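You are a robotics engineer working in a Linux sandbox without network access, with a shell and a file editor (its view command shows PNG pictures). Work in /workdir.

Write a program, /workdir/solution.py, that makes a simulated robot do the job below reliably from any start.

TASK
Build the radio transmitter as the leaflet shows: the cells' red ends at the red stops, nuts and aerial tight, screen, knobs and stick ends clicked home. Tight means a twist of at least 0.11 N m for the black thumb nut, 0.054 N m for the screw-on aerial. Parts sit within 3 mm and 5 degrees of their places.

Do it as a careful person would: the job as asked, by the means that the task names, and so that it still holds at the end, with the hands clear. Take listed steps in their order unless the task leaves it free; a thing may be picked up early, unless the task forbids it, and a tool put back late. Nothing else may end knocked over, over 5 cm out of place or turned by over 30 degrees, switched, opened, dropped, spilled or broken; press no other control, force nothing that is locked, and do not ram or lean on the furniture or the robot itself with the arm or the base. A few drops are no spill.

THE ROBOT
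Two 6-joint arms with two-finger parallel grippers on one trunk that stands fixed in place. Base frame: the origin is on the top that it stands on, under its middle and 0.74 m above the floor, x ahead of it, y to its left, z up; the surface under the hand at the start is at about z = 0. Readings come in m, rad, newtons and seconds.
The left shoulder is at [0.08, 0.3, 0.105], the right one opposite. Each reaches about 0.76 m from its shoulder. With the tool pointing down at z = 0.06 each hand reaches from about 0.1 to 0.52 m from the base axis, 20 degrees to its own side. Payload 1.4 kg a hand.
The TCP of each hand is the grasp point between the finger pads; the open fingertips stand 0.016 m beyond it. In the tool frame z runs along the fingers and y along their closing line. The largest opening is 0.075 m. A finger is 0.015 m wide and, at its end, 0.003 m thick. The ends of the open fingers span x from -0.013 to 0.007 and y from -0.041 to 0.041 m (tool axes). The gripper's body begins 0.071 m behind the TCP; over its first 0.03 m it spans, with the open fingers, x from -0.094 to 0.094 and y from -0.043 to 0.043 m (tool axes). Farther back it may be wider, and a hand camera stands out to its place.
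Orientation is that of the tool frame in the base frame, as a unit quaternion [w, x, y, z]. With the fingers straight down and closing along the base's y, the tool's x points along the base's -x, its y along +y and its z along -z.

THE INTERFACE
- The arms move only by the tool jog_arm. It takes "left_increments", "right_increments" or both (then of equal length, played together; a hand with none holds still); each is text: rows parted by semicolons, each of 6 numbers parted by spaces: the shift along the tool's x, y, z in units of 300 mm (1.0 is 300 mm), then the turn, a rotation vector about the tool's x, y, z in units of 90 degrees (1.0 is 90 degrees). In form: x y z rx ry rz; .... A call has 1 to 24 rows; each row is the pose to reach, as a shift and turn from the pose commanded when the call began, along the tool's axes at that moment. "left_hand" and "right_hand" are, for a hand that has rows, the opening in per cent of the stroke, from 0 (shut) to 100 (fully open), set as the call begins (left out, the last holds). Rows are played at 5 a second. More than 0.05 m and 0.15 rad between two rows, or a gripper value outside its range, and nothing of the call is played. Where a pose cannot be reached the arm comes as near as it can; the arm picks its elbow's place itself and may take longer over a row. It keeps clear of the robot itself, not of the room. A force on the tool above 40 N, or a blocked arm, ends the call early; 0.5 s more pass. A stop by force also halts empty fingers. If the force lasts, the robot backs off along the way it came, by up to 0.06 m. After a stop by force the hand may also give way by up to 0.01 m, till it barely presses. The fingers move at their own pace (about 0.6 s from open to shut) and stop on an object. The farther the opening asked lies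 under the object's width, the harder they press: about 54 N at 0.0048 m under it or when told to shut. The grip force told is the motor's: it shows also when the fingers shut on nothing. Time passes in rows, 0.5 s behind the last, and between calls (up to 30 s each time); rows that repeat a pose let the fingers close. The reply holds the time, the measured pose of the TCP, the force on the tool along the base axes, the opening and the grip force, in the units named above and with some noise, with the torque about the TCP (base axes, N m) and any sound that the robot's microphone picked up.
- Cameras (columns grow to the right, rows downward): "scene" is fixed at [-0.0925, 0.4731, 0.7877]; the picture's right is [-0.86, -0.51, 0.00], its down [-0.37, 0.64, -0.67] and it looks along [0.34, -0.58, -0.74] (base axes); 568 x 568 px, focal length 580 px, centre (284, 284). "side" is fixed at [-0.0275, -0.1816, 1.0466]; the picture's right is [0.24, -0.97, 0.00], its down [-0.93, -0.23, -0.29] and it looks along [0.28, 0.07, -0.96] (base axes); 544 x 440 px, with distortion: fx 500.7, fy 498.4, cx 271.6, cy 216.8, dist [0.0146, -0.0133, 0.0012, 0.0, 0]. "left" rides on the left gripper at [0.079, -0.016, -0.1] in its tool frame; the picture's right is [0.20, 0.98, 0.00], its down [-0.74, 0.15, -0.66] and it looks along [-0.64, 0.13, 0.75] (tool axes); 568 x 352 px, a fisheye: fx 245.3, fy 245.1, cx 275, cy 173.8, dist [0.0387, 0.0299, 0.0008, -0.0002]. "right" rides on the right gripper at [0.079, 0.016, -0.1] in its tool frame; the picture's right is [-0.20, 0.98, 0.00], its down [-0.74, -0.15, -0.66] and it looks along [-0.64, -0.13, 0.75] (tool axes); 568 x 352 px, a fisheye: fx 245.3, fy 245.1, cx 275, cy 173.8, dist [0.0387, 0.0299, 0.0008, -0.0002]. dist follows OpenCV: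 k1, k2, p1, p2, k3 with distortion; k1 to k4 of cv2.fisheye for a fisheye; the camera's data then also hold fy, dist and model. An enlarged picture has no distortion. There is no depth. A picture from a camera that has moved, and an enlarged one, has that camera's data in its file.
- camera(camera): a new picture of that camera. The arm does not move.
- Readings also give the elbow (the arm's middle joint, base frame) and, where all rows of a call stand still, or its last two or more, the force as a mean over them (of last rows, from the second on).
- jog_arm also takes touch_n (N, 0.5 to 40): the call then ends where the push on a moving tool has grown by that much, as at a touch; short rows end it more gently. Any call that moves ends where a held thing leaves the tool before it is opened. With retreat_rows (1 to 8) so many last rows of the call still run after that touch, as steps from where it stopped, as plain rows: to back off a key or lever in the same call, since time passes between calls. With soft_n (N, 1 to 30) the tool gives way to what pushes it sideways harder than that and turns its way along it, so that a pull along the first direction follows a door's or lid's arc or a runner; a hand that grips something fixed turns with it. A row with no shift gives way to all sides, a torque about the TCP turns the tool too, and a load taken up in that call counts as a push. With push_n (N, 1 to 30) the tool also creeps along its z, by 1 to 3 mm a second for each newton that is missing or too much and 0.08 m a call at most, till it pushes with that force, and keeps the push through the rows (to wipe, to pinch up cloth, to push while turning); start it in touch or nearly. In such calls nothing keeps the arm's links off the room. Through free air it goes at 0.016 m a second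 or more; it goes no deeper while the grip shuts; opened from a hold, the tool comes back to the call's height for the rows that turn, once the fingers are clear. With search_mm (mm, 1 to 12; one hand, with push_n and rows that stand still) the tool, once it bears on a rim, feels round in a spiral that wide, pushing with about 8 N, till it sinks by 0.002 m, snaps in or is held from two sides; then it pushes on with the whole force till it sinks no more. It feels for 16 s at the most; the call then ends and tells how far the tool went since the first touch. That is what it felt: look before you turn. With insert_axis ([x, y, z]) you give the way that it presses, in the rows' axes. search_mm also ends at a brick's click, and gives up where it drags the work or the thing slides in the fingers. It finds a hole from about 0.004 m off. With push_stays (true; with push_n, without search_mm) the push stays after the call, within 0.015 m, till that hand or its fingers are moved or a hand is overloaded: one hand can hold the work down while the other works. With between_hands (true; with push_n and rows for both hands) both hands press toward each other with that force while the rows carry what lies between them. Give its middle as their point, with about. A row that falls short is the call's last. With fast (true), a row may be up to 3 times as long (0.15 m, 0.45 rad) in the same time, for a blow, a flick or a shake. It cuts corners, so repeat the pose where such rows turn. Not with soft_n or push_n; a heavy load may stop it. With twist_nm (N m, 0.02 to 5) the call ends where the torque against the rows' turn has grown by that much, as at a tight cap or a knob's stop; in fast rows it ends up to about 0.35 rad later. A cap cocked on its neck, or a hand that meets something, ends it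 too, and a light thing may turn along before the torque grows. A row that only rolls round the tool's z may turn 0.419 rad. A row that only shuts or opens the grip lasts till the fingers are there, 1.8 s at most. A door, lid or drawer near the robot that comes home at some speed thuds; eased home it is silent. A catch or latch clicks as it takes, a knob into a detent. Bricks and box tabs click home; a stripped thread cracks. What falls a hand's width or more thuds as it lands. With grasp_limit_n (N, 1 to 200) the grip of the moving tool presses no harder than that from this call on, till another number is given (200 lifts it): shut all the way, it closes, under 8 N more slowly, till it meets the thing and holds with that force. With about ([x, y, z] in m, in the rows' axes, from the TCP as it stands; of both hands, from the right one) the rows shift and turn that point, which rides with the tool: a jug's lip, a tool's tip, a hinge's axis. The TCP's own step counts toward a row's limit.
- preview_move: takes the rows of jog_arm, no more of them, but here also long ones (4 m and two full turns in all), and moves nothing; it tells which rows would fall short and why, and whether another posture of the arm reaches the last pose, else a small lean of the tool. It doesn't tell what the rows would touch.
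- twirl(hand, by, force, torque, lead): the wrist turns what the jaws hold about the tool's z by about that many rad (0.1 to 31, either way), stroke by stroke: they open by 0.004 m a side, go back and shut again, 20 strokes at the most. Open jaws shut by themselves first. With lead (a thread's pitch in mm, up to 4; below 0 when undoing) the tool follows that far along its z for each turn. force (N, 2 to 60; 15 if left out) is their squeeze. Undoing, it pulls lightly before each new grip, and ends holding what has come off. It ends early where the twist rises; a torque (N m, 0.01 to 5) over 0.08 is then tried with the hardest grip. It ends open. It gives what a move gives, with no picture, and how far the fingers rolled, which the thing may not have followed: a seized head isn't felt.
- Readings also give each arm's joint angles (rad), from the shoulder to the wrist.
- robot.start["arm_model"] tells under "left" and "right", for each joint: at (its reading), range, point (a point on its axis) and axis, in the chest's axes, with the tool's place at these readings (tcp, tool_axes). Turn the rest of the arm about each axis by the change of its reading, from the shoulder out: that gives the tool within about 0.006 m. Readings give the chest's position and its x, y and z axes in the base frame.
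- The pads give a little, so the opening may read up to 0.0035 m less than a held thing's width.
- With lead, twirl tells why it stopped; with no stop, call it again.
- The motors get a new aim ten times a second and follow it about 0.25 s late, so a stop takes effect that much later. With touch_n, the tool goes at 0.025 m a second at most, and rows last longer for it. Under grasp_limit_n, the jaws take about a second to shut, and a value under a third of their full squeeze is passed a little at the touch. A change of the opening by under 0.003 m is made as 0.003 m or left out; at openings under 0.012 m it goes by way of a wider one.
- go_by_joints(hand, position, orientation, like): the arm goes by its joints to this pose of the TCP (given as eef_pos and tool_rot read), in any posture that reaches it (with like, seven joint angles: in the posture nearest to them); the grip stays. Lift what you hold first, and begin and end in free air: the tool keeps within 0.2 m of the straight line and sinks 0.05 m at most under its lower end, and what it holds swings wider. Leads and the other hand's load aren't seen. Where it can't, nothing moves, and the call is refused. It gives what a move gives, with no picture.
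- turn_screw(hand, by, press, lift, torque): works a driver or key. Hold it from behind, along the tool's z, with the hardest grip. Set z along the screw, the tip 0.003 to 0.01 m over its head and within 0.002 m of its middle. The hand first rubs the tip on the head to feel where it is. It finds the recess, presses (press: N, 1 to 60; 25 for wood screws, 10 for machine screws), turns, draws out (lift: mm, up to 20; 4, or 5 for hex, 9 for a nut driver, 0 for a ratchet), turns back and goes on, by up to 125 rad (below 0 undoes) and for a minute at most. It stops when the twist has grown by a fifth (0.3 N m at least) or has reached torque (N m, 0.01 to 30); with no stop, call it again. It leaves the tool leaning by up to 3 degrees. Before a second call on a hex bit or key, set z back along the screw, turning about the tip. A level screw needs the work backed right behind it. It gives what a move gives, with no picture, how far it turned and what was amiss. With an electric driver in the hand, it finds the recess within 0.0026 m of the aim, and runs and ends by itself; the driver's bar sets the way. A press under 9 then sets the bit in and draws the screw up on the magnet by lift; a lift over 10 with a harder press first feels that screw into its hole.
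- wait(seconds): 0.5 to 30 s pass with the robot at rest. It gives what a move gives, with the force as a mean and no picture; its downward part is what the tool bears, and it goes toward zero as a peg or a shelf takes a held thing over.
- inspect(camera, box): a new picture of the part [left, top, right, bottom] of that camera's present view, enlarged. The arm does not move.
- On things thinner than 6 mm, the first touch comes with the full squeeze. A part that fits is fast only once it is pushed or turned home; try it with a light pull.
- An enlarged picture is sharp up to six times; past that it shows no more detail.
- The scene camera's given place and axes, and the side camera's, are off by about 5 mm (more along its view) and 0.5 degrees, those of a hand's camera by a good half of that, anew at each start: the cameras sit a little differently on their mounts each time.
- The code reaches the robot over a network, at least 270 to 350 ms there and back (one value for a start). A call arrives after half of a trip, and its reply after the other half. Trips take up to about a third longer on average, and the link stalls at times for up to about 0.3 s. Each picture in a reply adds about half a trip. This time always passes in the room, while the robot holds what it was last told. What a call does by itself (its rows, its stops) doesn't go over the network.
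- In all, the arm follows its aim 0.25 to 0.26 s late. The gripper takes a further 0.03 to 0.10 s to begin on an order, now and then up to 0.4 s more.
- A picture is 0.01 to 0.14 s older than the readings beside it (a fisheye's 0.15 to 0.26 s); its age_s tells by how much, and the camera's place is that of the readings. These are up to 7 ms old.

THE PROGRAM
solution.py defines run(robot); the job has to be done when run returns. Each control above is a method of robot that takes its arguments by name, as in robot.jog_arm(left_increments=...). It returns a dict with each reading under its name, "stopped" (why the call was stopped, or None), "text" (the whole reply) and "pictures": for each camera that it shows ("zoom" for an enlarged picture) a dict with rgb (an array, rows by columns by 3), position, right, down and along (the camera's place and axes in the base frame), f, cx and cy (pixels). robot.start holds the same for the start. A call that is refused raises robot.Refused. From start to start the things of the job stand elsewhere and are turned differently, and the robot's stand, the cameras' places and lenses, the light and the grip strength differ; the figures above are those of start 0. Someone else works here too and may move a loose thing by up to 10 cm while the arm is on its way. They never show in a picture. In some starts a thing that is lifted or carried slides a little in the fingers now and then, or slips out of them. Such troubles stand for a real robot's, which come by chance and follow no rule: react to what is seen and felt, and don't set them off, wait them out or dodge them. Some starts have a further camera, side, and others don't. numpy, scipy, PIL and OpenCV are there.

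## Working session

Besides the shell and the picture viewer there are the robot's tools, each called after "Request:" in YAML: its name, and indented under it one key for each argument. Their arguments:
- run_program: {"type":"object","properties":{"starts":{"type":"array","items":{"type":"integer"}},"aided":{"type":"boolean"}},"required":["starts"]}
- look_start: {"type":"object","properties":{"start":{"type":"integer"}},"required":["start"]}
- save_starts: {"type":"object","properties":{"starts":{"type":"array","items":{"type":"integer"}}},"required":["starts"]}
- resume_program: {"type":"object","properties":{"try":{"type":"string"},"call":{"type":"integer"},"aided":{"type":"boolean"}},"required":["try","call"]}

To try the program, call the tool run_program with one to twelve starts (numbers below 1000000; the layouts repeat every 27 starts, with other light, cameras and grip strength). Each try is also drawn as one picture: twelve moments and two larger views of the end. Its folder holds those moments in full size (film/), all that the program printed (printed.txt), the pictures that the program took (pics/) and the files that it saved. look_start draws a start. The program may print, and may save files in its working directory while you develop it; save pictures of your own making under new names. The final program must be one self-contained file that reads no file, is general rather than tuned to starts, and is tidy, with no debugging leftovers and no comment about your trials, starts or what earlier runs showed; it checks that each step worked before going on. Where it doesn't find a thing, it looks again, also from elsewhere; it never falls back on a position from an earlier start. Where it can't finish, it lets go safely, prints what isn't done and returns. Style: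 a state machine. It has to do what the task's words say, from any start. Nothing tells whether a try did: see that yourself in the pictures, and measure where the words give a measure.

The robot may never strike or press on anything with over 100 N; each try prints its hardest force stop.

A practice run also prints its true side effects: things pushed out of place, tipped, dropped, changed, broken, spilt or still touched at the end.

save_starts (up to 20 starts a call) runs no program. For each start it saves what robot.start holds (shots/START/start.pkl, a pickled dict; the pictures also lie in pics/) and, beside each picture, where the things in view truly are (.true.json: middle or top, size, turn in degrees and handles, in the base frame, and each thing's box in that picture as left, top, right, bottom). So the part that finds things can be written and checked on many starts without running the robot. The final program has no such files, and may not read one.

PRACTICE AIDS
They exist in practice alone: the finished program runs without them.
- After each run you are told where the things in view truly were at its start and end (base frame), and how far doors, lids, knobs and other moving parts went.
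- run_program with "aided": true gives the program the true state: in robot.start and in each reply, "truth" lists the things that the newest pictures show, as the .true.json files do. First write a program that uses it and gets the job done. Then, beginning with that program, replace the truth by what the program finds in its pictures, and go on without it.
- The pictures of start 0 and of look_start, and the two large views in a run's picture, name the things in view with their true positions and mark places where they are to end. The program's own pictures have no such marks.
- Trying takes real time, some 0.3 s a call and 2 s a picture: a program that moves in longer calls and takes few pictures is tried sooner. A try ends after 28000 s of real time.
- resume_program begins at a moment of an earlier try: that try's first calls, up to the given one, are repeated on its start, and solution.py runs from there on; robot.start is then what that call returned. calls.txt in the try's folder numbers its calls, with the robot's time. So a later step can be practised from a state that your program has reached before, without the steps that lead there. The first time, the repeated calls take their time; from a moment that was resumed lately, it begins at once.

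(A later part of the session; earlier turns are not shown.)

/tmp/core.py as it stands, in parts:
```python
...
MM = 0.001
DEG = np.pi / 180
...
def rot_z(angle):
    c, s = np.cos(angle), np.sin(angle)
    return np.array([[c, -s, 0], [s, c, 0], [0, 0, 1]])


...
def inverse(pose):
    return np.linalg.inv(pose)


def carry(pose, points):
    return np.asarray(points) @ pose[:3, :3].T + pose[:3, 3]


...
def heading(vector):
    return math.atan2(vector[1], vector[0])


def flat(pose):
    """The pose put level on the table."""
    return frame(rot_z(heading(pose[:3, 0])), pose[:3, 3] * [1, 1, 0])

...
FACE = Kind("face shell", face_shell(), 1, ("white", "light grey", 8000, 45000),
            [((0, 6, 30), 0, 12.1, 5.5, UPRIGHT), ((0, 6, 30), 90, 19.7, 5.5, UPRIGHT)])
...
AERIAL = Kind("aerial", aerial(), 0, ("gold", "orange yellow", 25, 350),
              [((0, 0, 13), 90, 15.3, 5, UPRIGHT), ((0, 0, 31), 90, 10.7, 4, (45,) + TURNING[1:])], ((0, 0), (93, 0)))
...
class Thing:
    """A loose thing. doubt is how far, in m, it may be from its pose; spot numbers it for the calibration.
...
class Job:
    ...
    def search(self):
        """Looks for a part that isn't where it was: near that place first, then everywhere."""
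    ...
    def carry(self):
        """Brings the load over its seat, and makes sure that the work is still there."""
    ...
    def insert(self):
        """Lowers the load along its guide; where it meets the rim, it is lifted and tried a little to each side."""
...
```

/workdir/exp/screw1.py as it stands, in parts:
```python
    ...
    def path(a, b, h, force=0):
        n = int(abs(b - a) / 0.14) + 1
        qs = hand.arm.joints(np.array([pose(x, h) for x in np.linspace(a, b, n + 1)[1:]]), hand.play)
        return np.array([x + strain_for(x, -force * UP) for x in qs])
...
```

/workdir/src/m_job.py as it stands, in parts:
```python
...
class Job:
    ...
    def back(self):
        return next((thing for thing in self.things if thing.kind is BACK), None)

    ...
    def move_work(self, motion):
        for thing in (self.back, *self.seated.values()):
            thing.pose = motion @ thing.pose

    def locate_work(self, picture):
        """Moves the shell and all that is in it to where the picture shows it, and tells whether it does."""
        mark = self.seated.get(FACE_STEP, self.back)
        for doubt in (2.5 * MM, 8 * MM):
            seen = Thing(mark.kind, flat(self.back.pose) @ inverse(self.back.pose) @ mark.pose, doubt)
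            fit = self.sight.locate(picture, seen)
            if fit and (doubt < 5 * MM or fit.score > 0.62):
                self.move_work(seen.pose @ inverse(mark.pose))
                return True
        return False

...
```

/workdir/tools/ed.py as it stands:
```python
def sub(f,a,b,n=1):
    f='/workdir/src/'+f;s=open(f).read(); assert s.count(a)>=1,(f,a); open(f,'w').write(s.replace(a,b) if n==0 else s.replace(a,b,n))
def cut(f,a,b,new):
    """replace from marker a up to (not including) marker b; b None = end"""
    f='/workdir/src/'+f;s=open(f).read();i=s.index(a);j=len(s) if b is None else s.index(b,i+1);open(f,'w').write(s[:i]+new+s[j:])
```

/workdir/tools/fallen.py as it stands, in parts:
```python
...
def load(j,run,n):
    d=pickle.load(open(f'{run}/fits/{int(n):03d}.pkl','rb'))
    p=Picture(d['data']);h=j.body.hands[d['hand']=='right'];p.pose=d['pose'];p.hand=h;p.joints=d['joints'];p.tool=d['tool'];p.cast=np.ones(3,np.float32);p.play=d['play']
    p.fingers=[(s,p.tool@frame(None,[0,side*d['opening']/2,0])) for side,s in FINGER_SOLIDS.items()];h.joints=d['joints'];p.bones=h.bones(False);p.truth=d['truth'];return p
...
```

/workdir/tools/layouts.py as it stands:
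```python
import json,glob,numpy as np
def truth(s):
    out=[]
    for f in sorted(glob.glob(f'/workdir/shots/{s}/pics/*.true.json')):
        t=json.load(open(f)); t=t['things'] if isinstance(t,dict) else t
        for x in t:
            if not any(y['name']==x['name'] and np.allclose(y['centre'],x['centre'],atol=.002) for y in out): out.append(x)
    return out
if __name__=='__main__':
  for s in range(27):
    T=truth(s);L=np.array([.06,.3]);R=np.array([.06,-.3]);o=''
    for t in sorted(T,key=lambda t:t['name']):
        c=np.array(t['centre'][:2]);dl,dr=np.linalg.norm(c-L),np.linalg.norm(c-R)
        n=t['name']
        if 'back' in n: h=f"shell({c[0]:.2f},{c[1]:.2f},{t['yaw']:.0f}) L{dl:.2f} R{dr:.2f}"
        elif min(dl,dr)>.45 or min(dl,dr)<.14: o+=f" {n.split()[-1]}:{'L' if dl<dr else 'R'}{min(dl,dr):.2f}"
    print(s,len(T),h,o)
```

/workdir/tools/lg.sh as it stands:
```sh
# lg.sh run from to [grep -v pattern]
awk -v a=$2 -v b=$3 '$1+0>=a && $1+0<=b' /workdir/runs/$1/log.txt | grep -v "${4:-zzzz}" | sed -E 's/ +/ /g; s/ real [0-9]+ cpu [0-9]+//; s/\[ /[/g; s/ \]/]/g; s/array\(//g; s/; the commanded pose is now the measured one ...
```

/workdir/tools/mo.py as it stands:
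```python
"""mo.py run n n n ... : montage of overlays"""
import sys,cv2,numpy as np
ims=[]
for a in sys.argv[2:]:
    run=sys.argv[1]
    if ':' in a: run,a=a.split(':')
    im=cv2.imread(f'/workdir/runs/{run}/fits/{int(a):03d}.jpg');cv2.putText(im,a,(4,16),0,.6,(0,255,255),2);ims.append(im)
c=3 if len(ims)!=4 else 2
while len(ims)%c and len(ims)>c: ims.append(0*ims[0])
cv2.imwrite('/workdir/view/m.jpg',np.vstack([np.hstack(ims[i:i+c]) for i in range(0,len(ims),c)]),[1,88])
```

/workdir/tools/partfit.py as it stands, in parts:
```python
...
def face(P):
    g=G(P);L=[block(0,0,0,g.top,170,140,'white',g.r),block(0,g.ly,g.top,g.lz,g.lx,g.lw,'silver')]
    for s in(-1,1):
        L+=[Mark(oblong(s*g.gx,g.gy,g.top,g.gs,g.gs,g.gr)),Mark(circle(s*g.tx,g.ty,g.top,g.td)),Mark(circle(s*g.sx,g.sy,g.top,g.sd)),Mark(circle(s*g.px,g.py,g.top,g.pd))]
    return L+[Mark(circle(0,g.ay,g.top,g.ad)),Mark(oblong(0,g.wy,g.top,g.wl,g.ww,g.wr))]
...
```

```bash
cd /workdir && export OMP_NUM_THREADS=1 OPENBLAS_NUM_THREADS=1 && PYTHONPATH=tools python - <<'E'
from ed import *
sub('m_job.py','''        for doubt in (2.5 * MM, 8 * MM):
            seen = Thing(mark.kind, flat(self.back.pose) @ inverse(self.back.pose) @ mark.pose, doubt)
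''','''        self.move_work(flat(self.back.pose) @ inverse(self.back.pose))
        for doubt in (2.5 * MM, 8 * MM):
            seen = Thing(mark.kind, mark.pose, doubt)
''')
E
awk '$1>=143 && $1<=229' runs/027_start220/log.txt | grep -v 'glide\|travel\|take_aim\|stroke\|ORACLE' | cut -c1-170
```

```text
 145  298.1    jog_arm right {'right_hand': 0.0} F [0.6, 1.3, 0.6] T -0.01 op 0.023 53.9  
 147  299.8  pic 56 load screen True 0.77 off [ 0.24 -0.59 -0.55 -0.44 -0.07  0.07] 
 147  299.8 == carry screen pat 0.97 real 490 cpu 41 mem 336
 149  305.9  pic 57 load screen True 0.793 off [ 0.47 -0.58 -0.79 -0.37  0.12  0.07] 
 149  305.9  pic 57 locate back shell True 0.715 255 moved [-1.75  0.1  -0.06 -0.06 -0.05  0.03] z -0.1 tilt 0.08
 149  305.9    guide board 0.915 124 [ 0.46 -0.02  0.03  0.01 -0.01 -0.05]
 149  305.9 == align screen pat 0.97 real 503 cpu 41 mem 336
 153  309.9  pic 58 load screen True 0.792 off [ 0.45 -0.54 -0.86 -0.38  0.09  0.04] 
 153  309.9  pic 58 locate back shell True 0.646 388 moved [-0.62  1.26  0.33  0.08  0.03  0.13] z 0.3 tilt 0.08
 153  309.9    guide board 0.762 194 [-0.21 -0.08  0.13  0.03  0.04 -0.05]
 155  311.8  pic 59 load screen True 0.793 off [ 0.48 -0.59 -0.81 -0.33  0.12  0.07] 
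 155  311.8  pic 59 locate back shell True 0.616 264 moved [ 0.04 -1.04 -0.38 -0.01  0.04  0.02] z -0.4 tilt 0.04
 155  311.8    guide board 0.792 176 [-0.14  0.25 -0.02  0.03 -0.06 -0.03]
 155  311.8 == insert screen pat 0.97 real 516 cpu 42 mem 336
 161  320.4    press 2.5 [ 0.04  0.38  1.93  0.28 -0.09 -0.26]
 161  320.4 == push screen pat 0.97 real 531 cpu 42 mem 336 h 1.9
 162  322.1    press 10 [-1.05  0.11  0.22  0.13  0.29 -0.3 ]
 163  323.1    jog_arm right {} F [0.4, 2.3, 11.0] T 0.0 op 0.023 53.1  
 163  323.1    press 18 [-1.31 -0.04  0.32  0.14  0.29 -0.26]
 165  325.5    jog_arm right {} F [0.6, 1.9, 9.8] T 0.03 op 0.023 53.7  
 165  325.5    press 25 [-1.6  -0.32  0.27  0.    0.2  -0.26]
 167  327.8    jog_arm right {} F [0.0, -2.1, 9.0] T 0.01 op 0.023 53.7  
 167  327.8    press 31 [-1.69 -0.4   0.11 -0.22  0.24 -0.23]
 169  330.0    jog_arm right {} F [-0.2, -0.8, 8.5] T -0.01 op 0.023 54.4  
 169  330.0    press 36 [-1.69 -0.41  0.09 -0.11  0.22 -0.32]
 169  330.0 == retry screen pat 0.97 real 552 cpu 42 mem 336 h 0.1
 172  334.2 == carry screen pat 0.92 real 560 cpu 42 mem 336
 174  335.7  pic 60 load screen True 0.765 off [ 0.49 -0.55 -0.87 -0.41  0.14  0.13] 
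 174  335.7  pic 60 locate back shell True 0.688 579 moved [-0.12 -0.16 -0.26 -0.05  0.01 -0.08] z -0.3 tilt 0.05
 174  335.7    guide board 0.915 141 [-0.5  -0.52  0.01 -0.05 -0.02  0.06]
 174  335.7 == align screen pat 0.92 real 565 cpu 42 mem 337
 176  338.0  pic 61 load screen True 0.795 off [ 0.46 -0.56 -0.87 -0.32  0.12  0.09] 
 176  338.0  pic 61 locate back shell True 0.651 438 moved [0.57 0.45 0.07 0.03 0.02 0.03] z 0.1 tilt 0.03
 176  338.0    guide board 0.809 177 [-0.32  0.12  0.09  0.01 -0.01 -0.09]
 180  343.1 == insert screen pat 0.92 real 578 cpu 43 mem 337
 184  348.8    press 2.5 [ 0.11 -0.09  1.8   0.15 -0.03 -0.07]
 184  348.8 == push screen pat 0.92 real 587 cpu 43 mem 337 h 1.8
 185  350.4    press 10 [-0.92 -0.13  0.17  0.1   0.33 -0.04]
 186  351.6    jog_arm right {} F [-0.5, -4.5, 9.3] T -0.01 op 0.023 53.9  
 186  351.6    press 18 [-1.03 -0.91 -0.42  0.1   0.33 -0.02]
 188  354.0    jog_arm right {} F [0.3, -0.9, 9.3] T 0.0 op 0.023 53.9  
 188  354.0    press 25 [-1.56 -0.52 -0.43  0.11  0.33  0.08]
 190  356.4    jog_arm right {} F [1.1, 0.4, 9.9] T -0.02 op 0.023 54.2  
 190  356.4    press 31 [-1.94 -0.31 -0.23  0.2   0.19  0.14]
 192  358.7    jog_arm right {} F [0.2, -4.7, 9.3] T -0.02 op 0.023 54.1  
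 192  358.7    press 36 [-1.96 -0.46 -0.43  0.2   0.19  0.17]
 192  358.7 == retry screen pat 0.92 real 606 cpu 43 mem 337 h -0.4
 195  362.9 == put_aside screen pat 0.85 real 613 cpu 43 mem 337
 195  362.9 == set_down screen pat 0.80 real 614 cpu 44 mem 337
 197  369.1  pic 62 load screen True 0.777 off [ 0.32 -0.52 -0.64 -0.5   0.18  0.2 ] 
 203  377.6  pic 63 locate screen True 0.763 700 moved [-0.33 -0.65  0.2  -0.05  0.04  0.18] z 0.2 tilt 0.06
 203  377.6 == choose screen pat 0.80 real 635 cpu 44 mem 337
 203  377.6 plan screen [ 0.27 -0.01  0.01] 4 0.0s [('left', 0, '', 24, 38, 0.08, array([ 0.27, -0.01,  0.  ])), ('left', 0, '', 24, 38, 0.03, array([0.18, 0.14, 0.02]))]
 203  377.6 == approach screen pat 0.78 real 635 cpu 44 mem 337
 210  390.8  pic 64 locate screen True 0.741 700 moved [ 0.4   0.43  0.67 -0.07 -0.06 -0.22] z 0.9 tilt 0.12
 210  390.8 merit 0.795
 210  390.8 == grasp screen pat 0.78 real 646 cpu 45 mem 337
 213  397.5    jog_arm left {'left_hand': 0.0} F [-0.6, -0.7, 1.5] T 0.04 op 0.023 53.9  
 215  399.2  pic 65 load screen True 0.738 off [ 0.56  0.59 -1.33  0.59  0.08 -0.18] 
 215  399.2 == carry screen pat 0.78 real 655 cpu 45 mem 337
 217  404.7  pic 66 load screen True 0.768 off [ 0.92  0.59 -1.67  0.55  0.31 -0.18] 
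 217  404.7  pic 66 locate back shell True 0.723 370 moved [ 1.84 -0.54 -0.08 -0.03 -0.01 -0.07] z -0.1 tilt 0.03
 217  404.7    guide board 0.828 168 [ 0.15 -0.16  0.12  0.02  0.05  0.2 ]
 217  404.7 == align screen pat 0.78 real 663 cpu 45 mem 337
 219  407.0  pic 67 load screen True 0.755 off [ 0.81  0.64 -1.53  0.38  0.23 -0.15] 
 219  407.0  pic 67 locate back shell True 0.63 461 moved [ 0.14 -0.21 -0.06 -0.06  0.03 -0.  ] z -0.1 tilt 0.07
 219  407.0    guide board 0.764 209 [ 0.02  0.08  0.19 -0.   -0.   -0.1 ]
 219  407.0 == insert screen pat 0.78 real 667 cpu 46 mem 337
 222  412.4    press 2.5 [-0.12  0.22  3.1   0.01 -0.07  0.19]
 222  412.4 == push screen pat 0.78 real 675 cpu 46 mem 337 h 3.1
 223  414.1    press 10 [ 0.24  0.29  2.59  0.12 -0.1   0.14]
 224  415.8    press 18 [ 0.6   0.45  2.11  0.07 -0.32  0.16]
 225  417.4    jog_arm left {} F [-0.2, 0.4, 25.2] T -0.04 op 0.023 54.1  heard: snap
 225  417.4    press 25 [ 0.33  0.23  0.8   0.1  -0.2   0.13]
 225  417.4 == check screen pat 0.78 real 684 cpu 46 mem 337 h 0.8
 229  421.8  pic 68 locate back shell True 0.655 700 moved [-0.34  0.19 -0.03 -0.08  0.02  0.02] z -0.0 tilt 0.08
 229  421.8    seated? screen 0.793 [-0.18  0.49  1.78 -0.5   0.34  0.02]
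 229  421.8 == choose cell pat 1.00 real 691 cpu 46 mem 337
 229  421.8 plan cell [ 0.22 -0.09  0.01] 13 0.0s [('right', 90, '', 18, 32, 0.06, array([ 0.22, -0.09,  0.01])), ('right', 90, '', 18, 22, 1.33, array([0.22, 0.15, 0.02]
 229  421.8 == approach cell pat 0.97 real 691 cpu 46 mem 337
```

```bash
cd /workdir && awk '$1>=562 && $1<=837' runs/027_start225/log.txt | grep -v 'glide\|travel\|take_aim\|ORACLE' | sed 's/jog_arm \(left\|right\)//; s/the commanded pose is now the measured one//; s/STOP stopped in row/S row/' | cut -c1-200 | awk '/stroke/{printf "%s(%s) ", $4, $6; next} {print ""; printf "%s ", $0}' | cut -c1-230 | head -90
```

```text
 566 1010.3  pic 115 locate thumb nut True 0.7 286 moved [ 0.83  0.19 -0.32 -0.03  0.01  0.32] z 0.5 tilt 0.10 
 566 1010.3 merit 0.768 
 566 1010.3 == grasp thumb nut pat 0.95 real 1628 cpu 54 mem 355 
 571 1018.5     {'left_hand': 0.0} F [-1.0, -0.1, -0.4] T 0.02 op 0.02 55.1   
 573 1020.1  pic 116 load thumb nut True 0.61 off [-0.3  -0.21 -0.12  0.42  1.01  0.31] SLID 
 573 1020.1 == carry thumb nut pat 0.95 real 1640 cpu 55 mem 355 
 576 1028.0  pic 117 load thumb nut True 0.678 off [-0.16  0.04  0.29 -0.07  0.07  0.07]  
 576 1028.0  pic 117 locate face shell True 0.784 205 moved [ 1.34  0.35  0.18  0.02 -0.03  0.02] z 18.4 tilt 0.03 
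 576 1028.0    guide back shell 0.841 126 [-0.56  0.11  0.01  0.02  0.03  0.02] 
 576 1028.0 == align thumb nut pat 0.95 real 1654 cpu 55 mem 355 
 579 1030.8  pic 118 load thumb nut True 0.682 off [-0.15  0.04  0.26 -0.    0.08  0.08]  
 579 1030.8  pic 118 locate face shell True 0.94 100 moved [-0.44 -1.76 -0.03 -0.02 -0.06 -0.11] z 18.2 tilt 0.07 
 579 1030.8    guide back shell 0.824 115 [-0.04 -0.11  0.    0.05  0.06  0.01] 
 581 1032.5  pic 119 load thumb nut True 0.7 off [-0.18  0.05  0.32 -0.06  0.1   0.1 ]  
 581 1032.5  pic 119 locate face shell True 0.775 126 moved [-0.19  0.93  0.31  0.05  0.03  0.24] z 18.5 tilt 0.06 
 581 1032.5    guide back shell 0.876 116 [ 0.06  0.09 -0.01  0.01  0.13 -0.15] 
 582 1034.2 == insert thumb nut pat 0.95 real 1666 cpu 56 mem 355 
 585 1038.7    press 2.5 [ 0.11  1.01  3.78 -0.14 -0.28 -0.  ] 
 585 1038.7 == start_thread thumb nut pat 0.95 real 1676 cpu 56 mem 355 h 3.8 
 585 1038.7 == run_down thumb nut pat 0.95 real 1676 cpu 56 mem 355 3(0.43) 3(-0.42) 3(0.42) 3(-0.42) 
 590 1048.7     {'twist_nm': 0.12, 'left_hand': 0.0} F [0.9, -1.5, 1.9] T -0.05 op 0.02 54.6 S row 4 (left hand): the torque grew by the amount asked;  3(0.09) 
 590 1048.7 == tighten thumb nut pat 0.95 real 1695 cpu 56 mem 355 2(-0.08) 
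 593 1051.1  pic 120 locate face shell True 0.858 270 moved [ 0.72 -0.09  0.09 -0.02 -0.1  -0.43] z 18.3 tilt 0.10 2(0.01) 
 595 1054.8     {'left_hand': 0.0} F [-2.0, 1.3, 0.3] T -0.04 op 0.02 55.2   
 596 1056.4    press 8 [ 0.    2.12  2.8  -1.28 -0.32 -0.62] 12(0.42) 
 598 1061.1 == run_down thumb nut pat 0.94 real 1718 cpu 56 mem 355 3(-0.43) 
 600 1064.9     {'twist_nm': 0.12, 'left_hand': 0.0} F [-1.7, 1.1, 1.0] T -0.02 op 0.021 54.9 S row 5 (left hand): the torque grew by the amount asked;  3(0.22) 
 600 1064.9 == tighten thumb nut pat 0.94 real 1723 cpu 56 mem 355 3(-0.22) 
 603 1067.8  pic 121 locate face shell True 0.804 412 moved [ 0.12 -0.24  0.19  0.09 -0.09  0.06] z 18.4 tilt 0.13 2(-0.00) 
 605 1071.5     {'left_hand': 0.0} F [-0.6, 0.3, -0.5] T -0.01 op 0.021 55.2   
 606 1073.1    press 8 [ 0.05  1.32  1.05 -1.32 -0.42 -0.44] 12(0.43) 
 608 1078.2 == run_down thumb nut pat 0.94 real 1749 cpu 56 mem 355 3(-0.43) 
 610 1082.0     {'twist_nm': 0.12, 'left_hand': 0.0} F [2.4, -1.6, 1.8] T -0.03 op 0.021 55.0 S row 5 (left hand): the torque grew by the amount asked;  3(0.18) 
 610 1082.0 == tighten thumb nut pat 0.94 real 1755 cpu 56 mem 355 2(-0.18) 
 613 1084.7  pic 122 locate face shell True 0.803 379 moved [ 0.02  0.26  0.22  0.14 -0.07  0.13] z 18.4 tilt 0.15 2(-0.00) 
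 615 1088.4     {'left_hand': 0.0} F [-0.6, 0.7, -0.6] T 0.01 op 0.021 55.1   
 616 1090.0    press 8 [-0.35  0.96  0.05 -1.11 -0.05 -0.46] 12(0.42) 
 618 1094.7 == run_down thumb nut pat 0.93 real 1777 cpu 56 mem 355 3(-0.43) 3(0.43) 3(-0.43) 3(0.43) 3(-0.43) 3(0.42) 3(-0.42) 3(0.42) 3(-0.43) 3(0.43) 3(-0.43) 3(0.43) 3(-0.42) 3(0.42) 3(-0.42) 3(0.42) 3(-0.42) 3(0.42) 3(-0.42) 
 652 1166.7     {'twist_nm': 0.12, 'left_hand': 0.0} F [0.5, -1.3, -0.4] T -0.02 op 0.02 54.8 S row 4 (left hand): the torque grew by the amount asked;  3(0.15) 
 652 1166.7 == tighten thumb nut pat 0.93 real 1894 cpu 57 mem 355 2(-0.14) 
 655 1169.3  pic 123 locate face shell True 0.881 266 moved [ 1.15 -1.06  0.06  0.01 -0.06  0.18] z 18.3 tilt 0.06 2(-0.01) 
 657 1173.1     {'left_hand': 0.0} F [1.9, -1.0, 0.3] T 0.0 op 0.021 54.7   
 658 1174.7    press 8 [ 0.58  1.62  0.09 -1.23 -0.3  -0.38] 12(0.42) 
 660 1179.4 == run_down thumb nut pat 0.93 real 1919 cpu 57 mem 355 3(-0.42) 3(0.42) 3(-0.42) 3(0.43) 3(-0.43) 
 666 1193.1     {'twist_nm': 0.12, 'left_hand': 0.0} F [1.4, -0.1, 1.8] T -0.05 op 0.021 55.0 S row 5 (left hand): the torque grew by the amount asked;  3(0.41) 
 666 1193.1 == tighten thumb nut pat 0.93 real 1943 cpu 57 mem 355 3(-0.40) 
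 669 1195.9  pic 124 locate face shell True 0.8 425 moved [ 0.71  0.16  0.2   0.08 -0.09 -0.07] z 18.4 tilt 0.12 2(-0.01) 
 671 1199.6     {'left_hand': 0.0} F [-1.0, 1.3, 0.1] T 0.02 op 0.02 55.4   
 672 1201.2    press 8 [-0.05  1.88 -0.57 -1.06 -0.19 -0.49] 12(0.42) 
 674 1205.9 == run_down thumb nut pat 0.92 real 1969 cpu 57 mem 355 3(-0.42) 
 676 1209.7     {'twist_nm': 0.12, 'left_hand': 0.0} F [1.4, -0.5, 0.4] T -0.04 op 0.021 54.7 S row 4 (left hand): the torque grew by the amount asked;  3(0.14) 
 676 1209.7 == tighten thumb nut pat 0.92 real 1975 cpu 57 mem 355 2(-0.13) 
 679 1212.3  pic 125 locate face shell True 0.809 432 moved [-0.05 -0.35  0.31  0.04 -0.1   0.13] z 18.5 tilt 0.11 2(-0.01) 
 681 1216.0     {'left_hand': 0.0} F [1.8, -0.4, 0.2] T 0.01 op 0.02 54.7   
 682 1217.6    press 8 [-0.04  1.03 -0.19 -1.35 -0.49 -0.23] 12(0.43) 
 684 1222.3 == run_down thumb nut pat 0.92 real 2000 cpu 57 mem 355 3(-0.43) 3(0.42) 3(-0.43) 3(0.42) 3(-0.42) 3(0.43) 3(-0.42) 3(0.42) 3(-0.43) 3(0.42) 3(-0.42) 3(0.42) 3(-0.42) 3(0.42) 3(-0.42) 3(0.43) 3(-0.43) 3(0.42) 3(-0.42) 
 810 1487.8     {'twist_nm': 0.12, 'left_hand': 0.0} F [3.5, -2.7, 1.5] T -0.04 op 0.02 54.9 S row 4 (left hand): the torque grew by the amount asked;  3(0.06) 
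 810 1487.8 == tighten thumb nut pat 0.92 real 2564 cpu 58 mem 355 2(-0.06) 
 813 1490.4  pic 126 locate face shell True 0.9 182 moved [ 0.53 -3.85  0.16  0.03 -0.07 -1.69] z 18.4 tilt 0.07 2(0.02) 
 815 1494.2     {'left_hand': 0.0} F [-2.7, 2.7, -0.1] T 0.09 op 0.02 55.3   
 816 1495.8    press 8 [-0.44  1.23  2.19 -1.39 -0.07 -0.65] 8(0.26) 
 818 1501.6 == run_down thumb nut pat 0.91 real 2597 cpu 58 mem 355 3(-0.27) 
 820 1505.1     {'twist_nm': 0.12, 'left_hand': 0.0} F [3.2, -2.4, 2.5] T -0.12 op 0.021 55.1 S row 4 (left hand): the torque grew by the amount asked;  2(0.04) 
 820 1505.1 == tighten thumb nut pat 0.91 real 2603 cpu 58 mem 355 2(-0.05) 
 823 1507.6  pic 127 locate face shell True 0.806 415 moved [ 0.24 -0.25  0.2   0.08 -0.07  0.13] z 18.4 tilt 0.11 2(0.00) 
 825 1511.3     {'left_hand': 0.0} F [-0.5, 1.0, -0.3] T -0.02 op 0.021 55.0   
 826 1512.9    press 8 [ 0.12  1.28  1.68 -1.13 -0.09 -0.39] 
 827 1514.8     {'twist_nm': 0.2, 'left_hand': 0.0} F [-0.7, -0.9, 0.8] T -0.02 op 0.021 55.1 S row 4 (left hand): the torque grew by the amount asked;  8(0.06) 2(-0.06) 
 830 1519.0     {'left_hand': 0.0} F [0.6, 0.6, -0.9] T -0.01 op 0.021 55.3   
 831 1520.7    press 8 [ 0.48  0.88 -0.54 -1.2   0.   -0.62] 
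 832 1523.0     {'twist_nm': 0.2, 'left_hand': 0.0} F [-0.2, -0.9, 0.6] T -0.04 op 0.021 55.0 S row 5 (left hand): the torque grew by the amount asked;  8(0.09) 
 832 1523.0 == check thumb nut pat 0.91 real 2636 cpu 59 mem 355 h 0.9 
 837 1528.3  pic 128 locate face shell True 0.895 235 moved [0.12 0.29 0.01 0.04 0.01 0.13] z 18.2 tilt 0.05 
 837 1528.3    seated? thumb nut 0.75 [-0.02 -0.37 -0.11 -1.73 -0.23 -1.41] 
 837 1528.3 == choose knob pat 1.00 real 2646 cpu 59 mem 355 
 837 1528.3 plan knob [ 0.44 -0.04  0.01] 2 0.0s [('right', 0, '', 18, 32, 0.66, array([ 0.44, -0.04,  0.  ])), ('right', 0, '', 18, 32, 0.72, array([0.32, 0.07, 0.04]))] 
 837 1528.3 == approach knob pat 0.97 real 2646 cpu 59 mem 355 
```

```bash
cd /workdir && sed -n 165,166p runs/027_start220/calls.txt | cut -c1-600; awk '$1>=438 && $1<=475' runs/027_start226/log.txt | grep -v 'take_aim\|stroke\|ORACLE' | cut -c1-150; awk '$1>=975 && $1<=1030' runs/027_start220/log.txt | grep -v 'glide\|travel\|take_aim\|stroke\|ORACLE' | cut -c1-150
```

```text
165 325.5 s jog_arm
166 326.6 s go_by_joints
 438  742.7  pic 114 load thumb nut True 0.585 off [-0.54 -0.32 -0.07  0.34  0.82 -0.29] SLID
 438  742.7 == set_down thumb nut pat 0.95 real 1166 cpu 57 mem 377
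 439  747.4    travel left 7 q [-0.36 -0.27  2.38  0.69 -0.02  0.01] left [-0.29 -0.27 -2.56  0.02  0.44 -0.15]
 440  747.4  pic 115 load thumb nut True 0.587 off [-0.08 -0.02  0.15  0.01  0.03 -0.11] 
 441  750.2    glide [ -0.27   0.18 -19.45] left [ 0.26  0.07  1.1  -0.07 -0.16 -0.18]
 442  751.9    glide [ 0.26  0.07 -4.  ] left [-0.31  0.44 -1.42  0.06 -0.07 -0.03]
 445  756.4    glide [ 0.  0. 30.] left [-1.05 -0.47  0.38  0.12  0.1   0.15]
 446  756.4  pic 116 locate thumb nut True 0.745 328 moved [-0.87 -0.1   0.12 -0.01 -0.03  2.74] z 0.1 tilt 0.03
 446  756.4 == choose thumb nut pat 0.95 real 1187 cpu 57 mem 377
 446  756.4 plan thumb nut [0.28 0.22 0.01] 1 0.0s [('left', 0, '', 22, 36, 0.0, array([0.28, 0.22, 0.  ])), ('left', 0, '', 22, 36, 0.01, array([0.29
 446  756.4 == approach thumb nut pat 0.92 real 1187 cpu 57 mem 377
 450  761.6    travel left 5 q [-0.35  0.06  1.92  1.19 -0.   -0.03] left [-1.21  0.76 -1.3   0.13  0.11 -0.12]
 451  761.6  pic 117 locate thumb nut True 0.699 285 moved [-0.1  -0.1   0.18  0.02  0.03  1.06] z 0.3 tilt 0.01
 451  761.6 merit 0.778
 451  761.6 == grasp thumb nut pat 0.92 real 1192 cpu 57 mem 386
 452  764.4    glide [ -1.17   1.04 -47.  ] left [ 0.07 -0.21  0.46  0.01 -0.09  0.01]
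 453  766.1    glide [  0.07  -0.21 -13.54] left [ 0.47  0.22  0.09 -0.11 -0.19 -0.19]
 454  768.0    jog_arm left {'left_hand': 0.0} F [0.8, 0.2, 1.1] T -0.02 op 0.021 57.2  
 455  769.7    glide [ 0.  0. 25.] left [-0.74  0.2   0.87  0.01  0.1   0.23]
 456  769.7  pic 118 load thumb nut True 0.557 off [ 0.24 -0.25 -0.79 -0.02 -0.22  0.11] 
 456  769.7 == carry thumb nut pat 0.92 real 1202 cpu 58 mem 386
 457  773.2    travel left 5 q [-0.62  0.26  1.68  1.23  0.   -0.08] left [-1.89  1.41 -1.33  0.42  0.34 -0.27]
 458  773.2  pic 119 load thumb nut True 0.675 off [ 0.01 -0.14 -0.19  0.08  1.37  0.02] 
 458  773.2  pic 119 locate face shell True 0.635 134 moved [-0.96 -1.1   0.35 -0.05 -0.02 -0.57] z 18.5 tilt 0.05
 458  773.2    guide back shell 0.906 149 [ 0.41  0.62 -0.02 -0.26  0.    0.23]
 458  773.2 == align thumb nut pat 0.92 real 1210 cpu 58 mem 386
 459  775.0    glide [-3.21  0.93 -2.41] left [ 0.12 -0.16  0.97 -0.05 -0.04  0.04]
 460  776.1    glide [ 0.12 -0.16 -4.66] left [ 0.84 -0.38  1.74  0.    0.    0.  ]
 461  776.1  pic 120 load thumb nut True 0.678 off [ 0.02 -0.07 -0.23 -0.08  1.37  0.05] 
 461  776.1  pic 120 locate face shell True 0.858 72 moved [-2.68  0.2  -0.    0.02  0.    0.28] z 18.2 tilt 0.02
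 461  776.1    guide back shell 0.814 106 [-0.   -0.1  -0.   -0.12 -0.01 -0.26]
 462  777.8    glide [-1.84 -0.37  1.44] left [ 0.39 -0.35  1.06 -0.03 -0.11  0.11]
 463  777.8  pic 121 load thumb nut True 0.664 off [ 0.07 -0.12 -0.28 -0.01  1.38  0.07] 
 463  777.8  pic 121 locate face shell True 0.708 149 moved [ 2.59  0.05  0.15  0.04  0.04 -0.17] z 18.3 tilt 0.05
 463  777.8    guide back shell 0.865 102 [ 0.05  0.   -0.   -0.14  0.    0.06]
 464  779.6    glide [ 3.25 -0.32  1.2 ] left [ 1.14 -0.13  0.98  0.03  0.11  0.2 ]
 465  779.6  pic 122 load thumb nut True 0.641 off [-0.01 -0.12 -0.11 -0.06  1.39  0.04] 
 465  779.6  pic 122 locate face shell True 0.876 80 moved [-2.56  0.24 -0.    0.02 -0.    0.2 ] z 18.2 tilt 0.02
 465  779.6    guide back shell 0.825 112 [-0.09 -0.01 -0.   -0.14 -0.02 -0.04]
 466  781.6    glide [-1.84  0.2   0.96] left [-0.33 -0.3   0.96  0.01 -0.   -0.2 ]
 467  781.6  pic 123 load thumb nut True 0.674 off [-0.03 -0.14 -0.06  0.03  1.42  0.01] 
 467  781.6  pic 123 locate face shell True 0.686 120 moved [ 2.61 -0.25  0.33 -0.05 -0.   -0.36] z 18.5 tilt 0.05
 467  781.6    guide back shell 0.853 102 [ 0.05  0.09 -0.   -0.14  0.    0.21]
 467  781.6 == retry thumb nut pat 0.92 real 1228 cpu 59 mem 386 h 13.2
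 469  785.1    glide [0.   0.   8.87] left [-0.31  0.22  1.06  0.03  0.11 -0.01]
 469  785.1 == carry thumb nut pat 0.86 real 1231 cpu 59 mem 386
 470  786.9    travel left 3 q [-0.63  0.23  1.71  1.21 -0.01 -0.07] left [-0.45  0.97 -2.5   0.12  0.37  0.06]
 471  786.9  pic 124 load thumb nut True 0.661 off [ 0.07 -0.16 -0.27  0.08  1.36  0.03] 
 471  786.9  pic 124 locate face shell True 0.802 114 moved [-12.9    2.47  -0.04  -0.27   0.     0.26] z 18.2 tilt 0.27
 471  786.9    guide back shell 0.333 110 [-0.03 -0.78  0.01  0.04 -0.01 -0.11]
 471  786.9 == reroute thumb nut pat 0.86 real 1235 cpu 59 mem 386
 471  786.9 == carry thumb nut pat 0.83 real 1235 cpu 59 mem 386
 472  789.3    travel left 3 q [-0.64  0.18  1.77  1.19 -0.   -0.1 ] left [ 0.72  0.34 -0.65 -0.07  0.17 -0.25]
 473  789.3  pic 125 load thumb nut True 0.649 off [-0.01 -0.11 -0.13 -0.04  1.41  0.04] 
 473  789.3  pic 125 locate face shell True 0.615 108 moved [12.76 -2.6   0.4  -0.02 -0.01 -0.26] z 18.6 tilt 0.02
 473  789.3    guide back shell 0.833 96 [ 0.    0.02 -0.01 -0.15  0.   -0.  ]
 473  789.3 == reroute thumb nut pat 0.83 real 1239 cpu 59 mem 386
 473  789.3 == carry thumb nut pat 0.80 real 1239 cpu 59 mem 386
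 474  791.8    travel left 3 q [-0.63  0.24  1.7   1.21 -0.   -0.07] left [-0.31  1.51 -1.32  0.07 -0.07  0.33]
 475  791.8  pic 126 load thumb nut True 0.66 off [ 0.03 -0.16 -0.18  0.05  1.37  0.03] 
 475  791.8  pic 126 locate face shell True 0.779 113 moved [-14.03   1.89  -0.04  -0.25   0.01   0.01] z 18.2 tilt 0.25
 475  791.8    guide back shell 0.264 104 [ 0.07 -0.8   0.01  0.   -0.01 -0.15]
 475  791.8 == reroute thumb nut pat 0.80 real 1243 cpu 59 mem 386
 475  791.8 == carry thumb nut pat 0.77 real 1243 cpu 59 mem 386
 979 1835.8    press 2.5 [-1.1   1.25  6.99 -0.12  0.01  0.19]
 985 1843.4    press 2.5 [-0.6   0.33  7.32  0.32  0.28 -0.05]
 991 1851.0    press 2.5 [-0.36  1.29  7.15  0.12  0.39  0.02]
 998 1860.0    press 2.5 [-1.42  0.25  7.05  0.04  0.05  0.04]
1004 1867.5    press 2.5 [-1.18  1.38  6.8  -0.18 -0.09  0.02]
1010 1875.1    press 2.5 [-0.28  0.38  7.18  0.63  0.35  0.12]
1010 1875.1 == retry aerial pat 0.92 real 3098 cpu 90 mem 390 h 7.2
1012 1878.2 == carry aerial pat 0.86 real 3105 cpu 90 mem 390
1014 1879.9  pic 177 load aerial True 0.647 off [-1.58  0.17  2.17  0.35  1.36  0.01] 
1014 1879.9  pic 177 locate face shell True 0.825 104 moved [ 0.32 -0.05 -0.08  0.   -0.03  0.06] z 18.1 tilt 0.03
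1014 1879.9    guide module 0.814 45 [-0.05  0.66 -0.02 -0.03  0.    0.  ]
1014 1879.9 == align aerial pat 0.86 real 3110 cpu 91 mem 390
1017 1883.1  pic 178 load aerial True 0.658 off [-0.6   0.27  0.16 -0.48  0.22 -0.02] 
1017 1883.1  pic 178 locate face shell True 0.758 178 moved [ 0.06 -0.4  -0.19 -0.04  0.07  0.07] z 18.0 tilt 0.08
1017 1883.1    guide module 0.0 0 [0. 0. 0. 0. 0. 0.]
1019 1885.3  pic 179 load aerial True 0.653 off [ 0.51 -0.33 -2.01  0.77 -0.7   0.01] 
1019 1885.3  pic 179 locate face shell True 0.745 166 moved [-0.32  0.48 -0.16 -0.    0.11  0.06] z 18.0 tilt 0.11
1019 1885.3    guide module 0.0 0 [0. 0. 0. 0. 0. 0.]
1021 1887.1  pic 180 load aerial True 0.628 off [-1.49  0.11  2.06  0.45  1.36  0.02] 
1021 1887.1  pic 180 locate face shell True 0.794 147 moved [ 0.52  0.41 -0.15 -0.02  0.02 -0.06] z 18.0 tilt 0.03
1021 1887.1    guide module 0.0 0 [0. 0. 0. 0. 0. 0.]
1023 1888.9  pic 181 load aerial True 0.633 off [ 0.49 -0.39 -1.9   0.8  -0.61  0.01] 
1023 1888.9  pic 181 locate face shell True 0.765 175 moved [ 0.22 -0.88 -0.14 -0.08  0.02 -0.03] z 18.1 tilt 0.08
1023 1888.9    guide module 0.0 0 [0. 0. 0. 0. 0. 0.]
1023 1888.9 == retry aerial pat 0.86 real 3132 cpu 92 mem 390 h 13.7
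1025 1892.4 == put_aside aerial pat 0.80 real 3136 cpu 92 mem 390
1025 1892.4 == set_down aerial pat 0.75 real 3137 cpu 92 mem 390
1027 1895.1  pic 182 load aerial True 0.59 off [ 0.2  -0.1  -1.71  0.43 -1.15  0.04] 
```

```bash
cd /workdir && python - <<'E'
import glob,re
for kind in ('aerial','thumb nut'):
  print(kind)
  for r in sorted(glob.glob('runs/02[457]_start*')):
    st=None;out=[]
    for l in open(r+'/log.txt'):
        m=re.search(r'== (\w+) (.*) pat',l)
        if m:
            st=m.groups()
            if st[1]==kind and st[0] in('start_thread','retry','check'): out.append(st[0][0].upper()+l.split(' h ')[-1].strip())
        elif st==('insert',kind) and 'press 2.5' in l: out.append('%.1f'%float(l.split('[')[1].split()[2]))
    if kind=='aerial' or len(out)>6: print(r[5:].replace('start',''),' '.join(out),end=' || ')
  print()
E
python tools/mo.py 027_start220 177 178 179
```

```text
aerial
024_162  || 024_163  || 024_167 2.4 S2.4 C-1.4 || 024_168 5.4 S5.4 C1.7 || 024_169 2.8 S2.8 C1.2 || 024_173 2.4 S2.4 C-2.1 || 024_174 5.0 S5.0 C3.4 || 024_176 5.3 S5.3 C4.7 || 024_178 4.5 S4.5 C2.5 || 024_181  || 025_189 2.5 S2.5 C0.6 || 025_190 4.1 S4.1 C1.0 || 025_206 6.4 3.3 S3.3 C0.8 || 025_207 1.8 S1.8 C-1.3 || 025_208 6.1 6.2 6.2 6.0 S6.1 C1.3 || 025_209  || 025_210 5.7 6.0 5.9 S5.9 C2.2 || 025_211 3.7 S3.7 C0.8 || 025_212 3.5 S3.5 C-0.8 || 025_213 1.5 S1.5 C-1.1 || 025_214 2.2 S2.2 C-0.2 || 025_215 6.9 6.9 6.8 7.0 6.8 7.1 7.0 R7.1 6.8 7.1 7.2 6.8 7.1 6.7 S6.7 || 027_218  || 027_219 4.9 S4.9 C2.3 || 027_220 7.0 7.0 7.3 7.2 7.0 6.8 7.2 R7.2 R13.7 2.3 S2.3 C-1.2 || 027_224 4.9 S4.9 C1.4 || 027_225 1.5 S1.5 C-2.1 || 027_226 2.4 S2.4 C0.5 || 027_229 1.8 S1.8 C-1.3 || 027_231 3.0 S3.0 C3.5 || 027_238 3.0 S3.0 C1.7 || 027_242 3.6 S3.6 C-2.9 || 
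thumb nut
024_174 4.2 S4.2 C2.6 10.9 7.7 S7.7 C2.7 || 024_176 4.8 S4.8 C1.0 11.8 6.1 S6.1 C1.6 || 025_211 11.5 11.7 11.4 11.7 11.5 11.6 11.5 S11.5 C0.7 12.1 12.7 12.4 6.3 S6.3 C2.8 || 025_213 4.7 S4.7 C1.7 11.3 4.8 S4.8 C2.1 || 025_214 11.6 6.0 S6.0 C3.9 11.7 12.1 12.3 12.3 12.0 5.7 S5.7 C3.4 || 027_226 R13.2 4.7 S4.7 C1.9 4.5 S4.5 C2.7 || 
```

View /workdir/view/m.jpg

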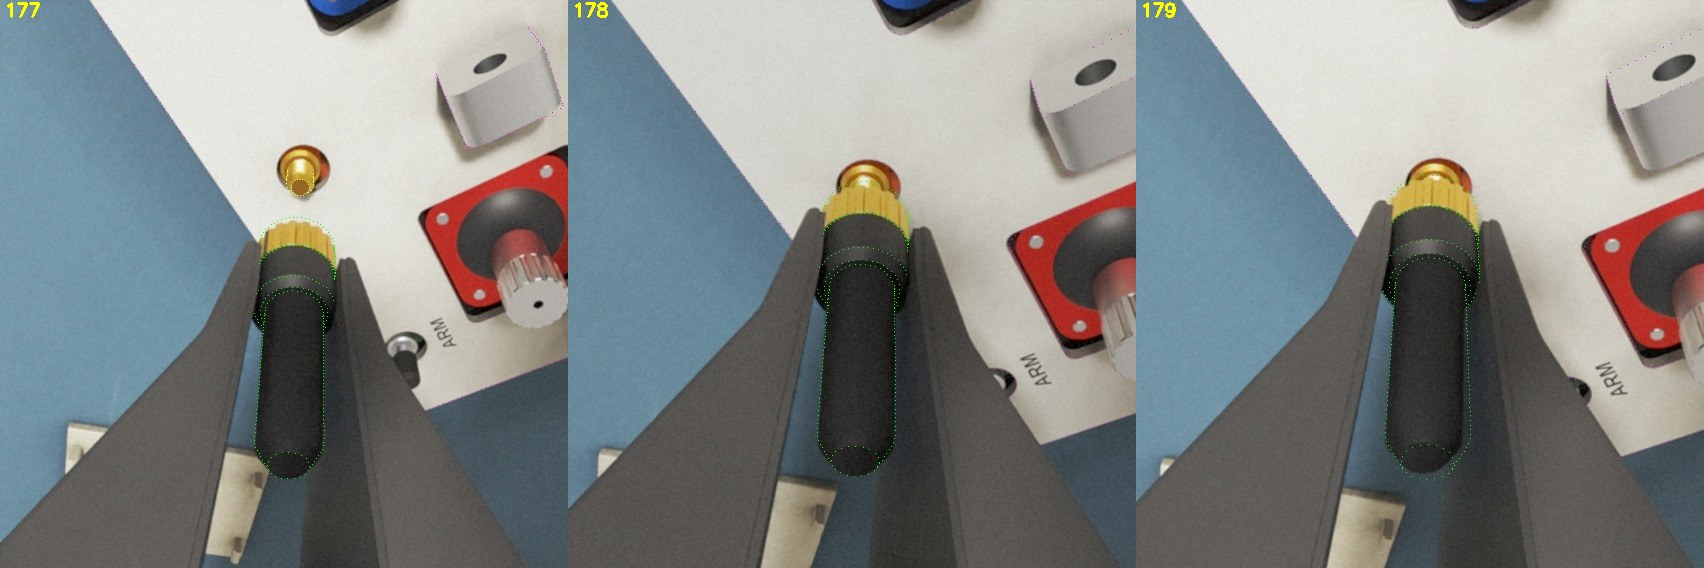

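```bash
cd /workdir && cat > tools/inhand.py <<'E'
import glob,re,sys,numpy as np
np.set_printoptions(precision=2,suppress=True,linewidth=200)
for kind in sys.argv[2:]:
  rows=[]
  for r in sorted(glob.glob('runs/%s_start*'%sys.argv[1])):
    st=None;off=None;slid=False;pic=0
    for l in open(r+'/log.txt'):
        m=re.search(r'== (\w+) (.*) pat',l)
        if m:
            st=m.groups()
            if st[0]=='grasp': slid=False
            if st[1]==kind and st[0] in (('check',) if kind not in('aerial','thumb nut') else ('start_thread',)) and off is not None: rows.append((float(l.split(' h ')[-1]),*off[:3],off[4],slid,int(r[5:8])*1000+int(r.split('start')[1]),pic))
        elif ' load '+kind in l:
            off=np.array(l.split('[')[1].split(']')[0].split(),float);slid|='SLID' in l;pic=int(l.split('pic')[1].split()[0])
  a=np.array(rows);n=a[a[:,5]==0]
  print(kind,len(a),'h mean %.2f sd %.2f'%(a[:,0].mean(),a[:,0].std()),'| unslid',len(n),'sd h %.2f, h+offz %.2f (mean %.2f), h+offz/2 %.2f'%(n[:,0].std(),(n[:,0]+n[:,3]).std(),(n[:,0]+n[:,3]).mean(),(n[:,0]+n[:,3]/2).std()),'off mean',n[:,1:5].mean(0),'sd',n[:,1:5].std(0),'| slid sd %.2f'%a[a[:,5]>0,0].std())
  if kind=='aerial': print(a[np.argsort(a[:,0])])
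E
python tools/inhand.py '02[457]' aerial 'thumb nut' knob 'stick end' screen toggle module board 2>/dev/null
```

```text
aerial 27 h mean 3.57 sd 1.49 | unslid 17 sd h 1.23, h+offz 1.13 (mean 4.98), h+offz/2 1.12 off mean [-0.21 -0.04  0.59  0.32] sd [0.63 0.17 0.74 0.73] | slid sd 0.58
[[    1.5     -0.      -0.13    -0.34    -0.39     1.   25213.     172.  ]
 [    1.5      0.08     0.02    -0.06     0.04     1.   27225.     185.  ]
 [    1.8     -0.05    -0.02     0.11     0.12     1.   27229.     182.  ]
 [    1.8     -0.11     0.01     0.17     0.03     1.   25207.     156.  ]
 [    2.2     -0.17    -0.13     0.3      0.18     1.   25214.     170.  ]
 [    2.3     -0.04    -0.24    -0.25    -0.35     1.   27220.     187.  ]
 [    2.4     -0.09    -0.02    -0.12    -0.25     1.   24167.     227.  ]
 [    2.4     -0.12    -0.15     0.36     0.28     1.   24173.     168.  ]
 [    2.4     -0.17    -0.06     0.14    -0.02     1.   27226.     226.  ]
 [    2.5     -0.94    -0.21     1.7      0.98     0.   25189.     180.  ]
 [    2.8     -1.19     0.12     1.87     1.32     0.   24169.     168.  ]
 [    3.       0.85     0.23    -0.48     0.2      0.   27231.     157.  ]
 [    3.      -0.33     0.08     1.65     1.32     0.   27238.     179.  ]
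 [    3.3     -1.03     0.02     0.37     1.25     0.   25206.     158.  ]
 [    3.5     -1.38    -0.15     1.8      1.38     0.   25212.     166.  ]
 [    3.6      0.02     0.08     0.11     0.13     1.   27242.     178.  ]
 [    3.7      0.39    -0.08     0.79     0.49     0.   25211.     192.  ]
 [    4.1     -0.04     0.07     0.22    -0.32     0.   25190.     165.  ]
 [    4.5      0.54    -0.14    -0.14    -0.14     0.   24178.     176.  ]
 [    4.9     -0.25    -0.23    -0.07    -0.01     0.   27219.     171.  ]
 [    4.9     -0.77    -0.26     0.35     0.23     0.   27224.     178.  ]
 [    5.       0.23    -0.21     0.22    -0.59     0.   24174.     173.  ]
 [    5.3      0.29    -0.13     0.05     0.29     0.   24176.     164.  ]
 [    5.4      0.2      0.07     0.07    -0.58     0.   24168.     164.  ]
 [    5.9     -0.28    -0.15     0.09    -0.55     0.   25210.     158.  ]
 [    6.1      0.22    -0.01     0.27    -0.74     0.   25208.     181.  ]
 [    6.7     -0.16     0.38     1.22     0.98     0.   25215.     231.  ]]
thumb nut 57 h mean 4.95 sd 1.28 | unslid 25 sd h 0.89, h+offz 1.07 (mean 5.02), h+offz/2 0.94 off mean [ 0.1  -0.05  0.2   1.17] sd [0.44 0.12 0.64 0.21] | slid sd 1.50
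knob 56 h mean -2.26 sd 1.19 | unslid 29 sd h 1.22, h+offz 1.34 (mean -3.08), h+offz/2 1.26 off mean [ 0.31 -0.04 -0.74  0.18] sd [0.42 0.1  0.51 0.28] | slid sd 1.15
stick end 56 h mean -0.86 sd 0.97 | unslid 24 sd h 0.97, h+offz 0.86 (mean -1.14), h+offz/2 0.86 off mean [ 0.37  0.02 -0.42  1.56] sd [0.37 0.29 0.68 0.51] | slid sd 0.95
screen 31 h mean -1.39 sd 1.40 | unslid 27 sd h 1.44, h+offz 1.42 (mean -1.85), h+offz/2 1.40 off mean [ 0.19  0.09 -0.38  0.  ] sd [0.52 0.54 0.49 0.39] | slid sd 0.99
toggle 60 h mean 0.65 sd 0.36 | unslid 44 sd h 0.37, h+offz 0.73 (mean -0.18), h+offz/2 0.50 off mean [ 0.29  0.01 -0.79  0.09] sd [0.48 0.15 0.58 0.61] | slid sd 0.29
module 30 h mean 0.92 sd 0.29 | unslid 25 sd h 0.30, h+offz 0.63 (mean 0.60), h+offz/2 0.41 off mean [ 0.06 -0.05 -0.28 -0.01] sd [0.49 0.11 0.54 0.46] | slid sd 0.15
board 31 h mean 0.40 sd 0.36 | unslid 30 sd h 0.37, h+offz 0.98 (mean 0.43), h+offz/2 0.63 off mean [ 0.12 -0.05  0.03  0.04] sd [0.56 0.11 0.79 0.18] | slid sd 0.00
```

```bash
cd /workdir && export OMP_NUM_THREADS=1 OPENBLAS_NUM_THREADS=1 && cat src/[a-y]_*.py > /tmp/core.py; cat > tools/aer.py <<'E'
import sys,glob;sys.path.insert(0,'/workdir/tools')
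from plan import *
print('middle',AERIAL.shape.middle)
for r in sorted(glob.glob('runs/02[457]_start*')):
    last=None;zs=[]
    for f in sorted(glob.glob(r+'/fits/*.pkl'))[-22:]:
        d=pickle.load(open(f,'rb'))
        t=[x for x in d['truth'] or [] if 'aerial' in x['name']]
        if d['state'][1]!='aerial' or not t: continue
        if d['state'][0] in('align','carry'):
            fit=[x for x in d['fits'] if x[0]=='aerial'];face=[x for x in d['fits'] if x[0]=='face shell'];ft=[x for x in d['truth'] if 'face' in x['name']]
            if fit and face and ft:
                P=fit[0][1];m=carry(P,AERIAL.shape.middle);fm=carry(face[0][1],FACE.shape.middle)
                dyaw=heading(face[0][1][:3,0])-ft[0]['yaw']*DEG
                e=(m-fm)-rot_z(dyaw)@(np.array(t[0]['centre'])-ft[0]['centre'])
                last=(f[-7:-4],e@d['tool'][:3,:3]*1e3,round(fit[0][2],2),t[0].get('size'),(inverse(d['tool'])@P)[:3,3]*1e3)
        if d['state'][0] in('tighten','check'): zs.append(t[0]['centre'][2])
    if last: print(r[5:],*last,zs[-1:])
E
python tools/aer.py
```

```text
middle [0.   0.   0.03]
```

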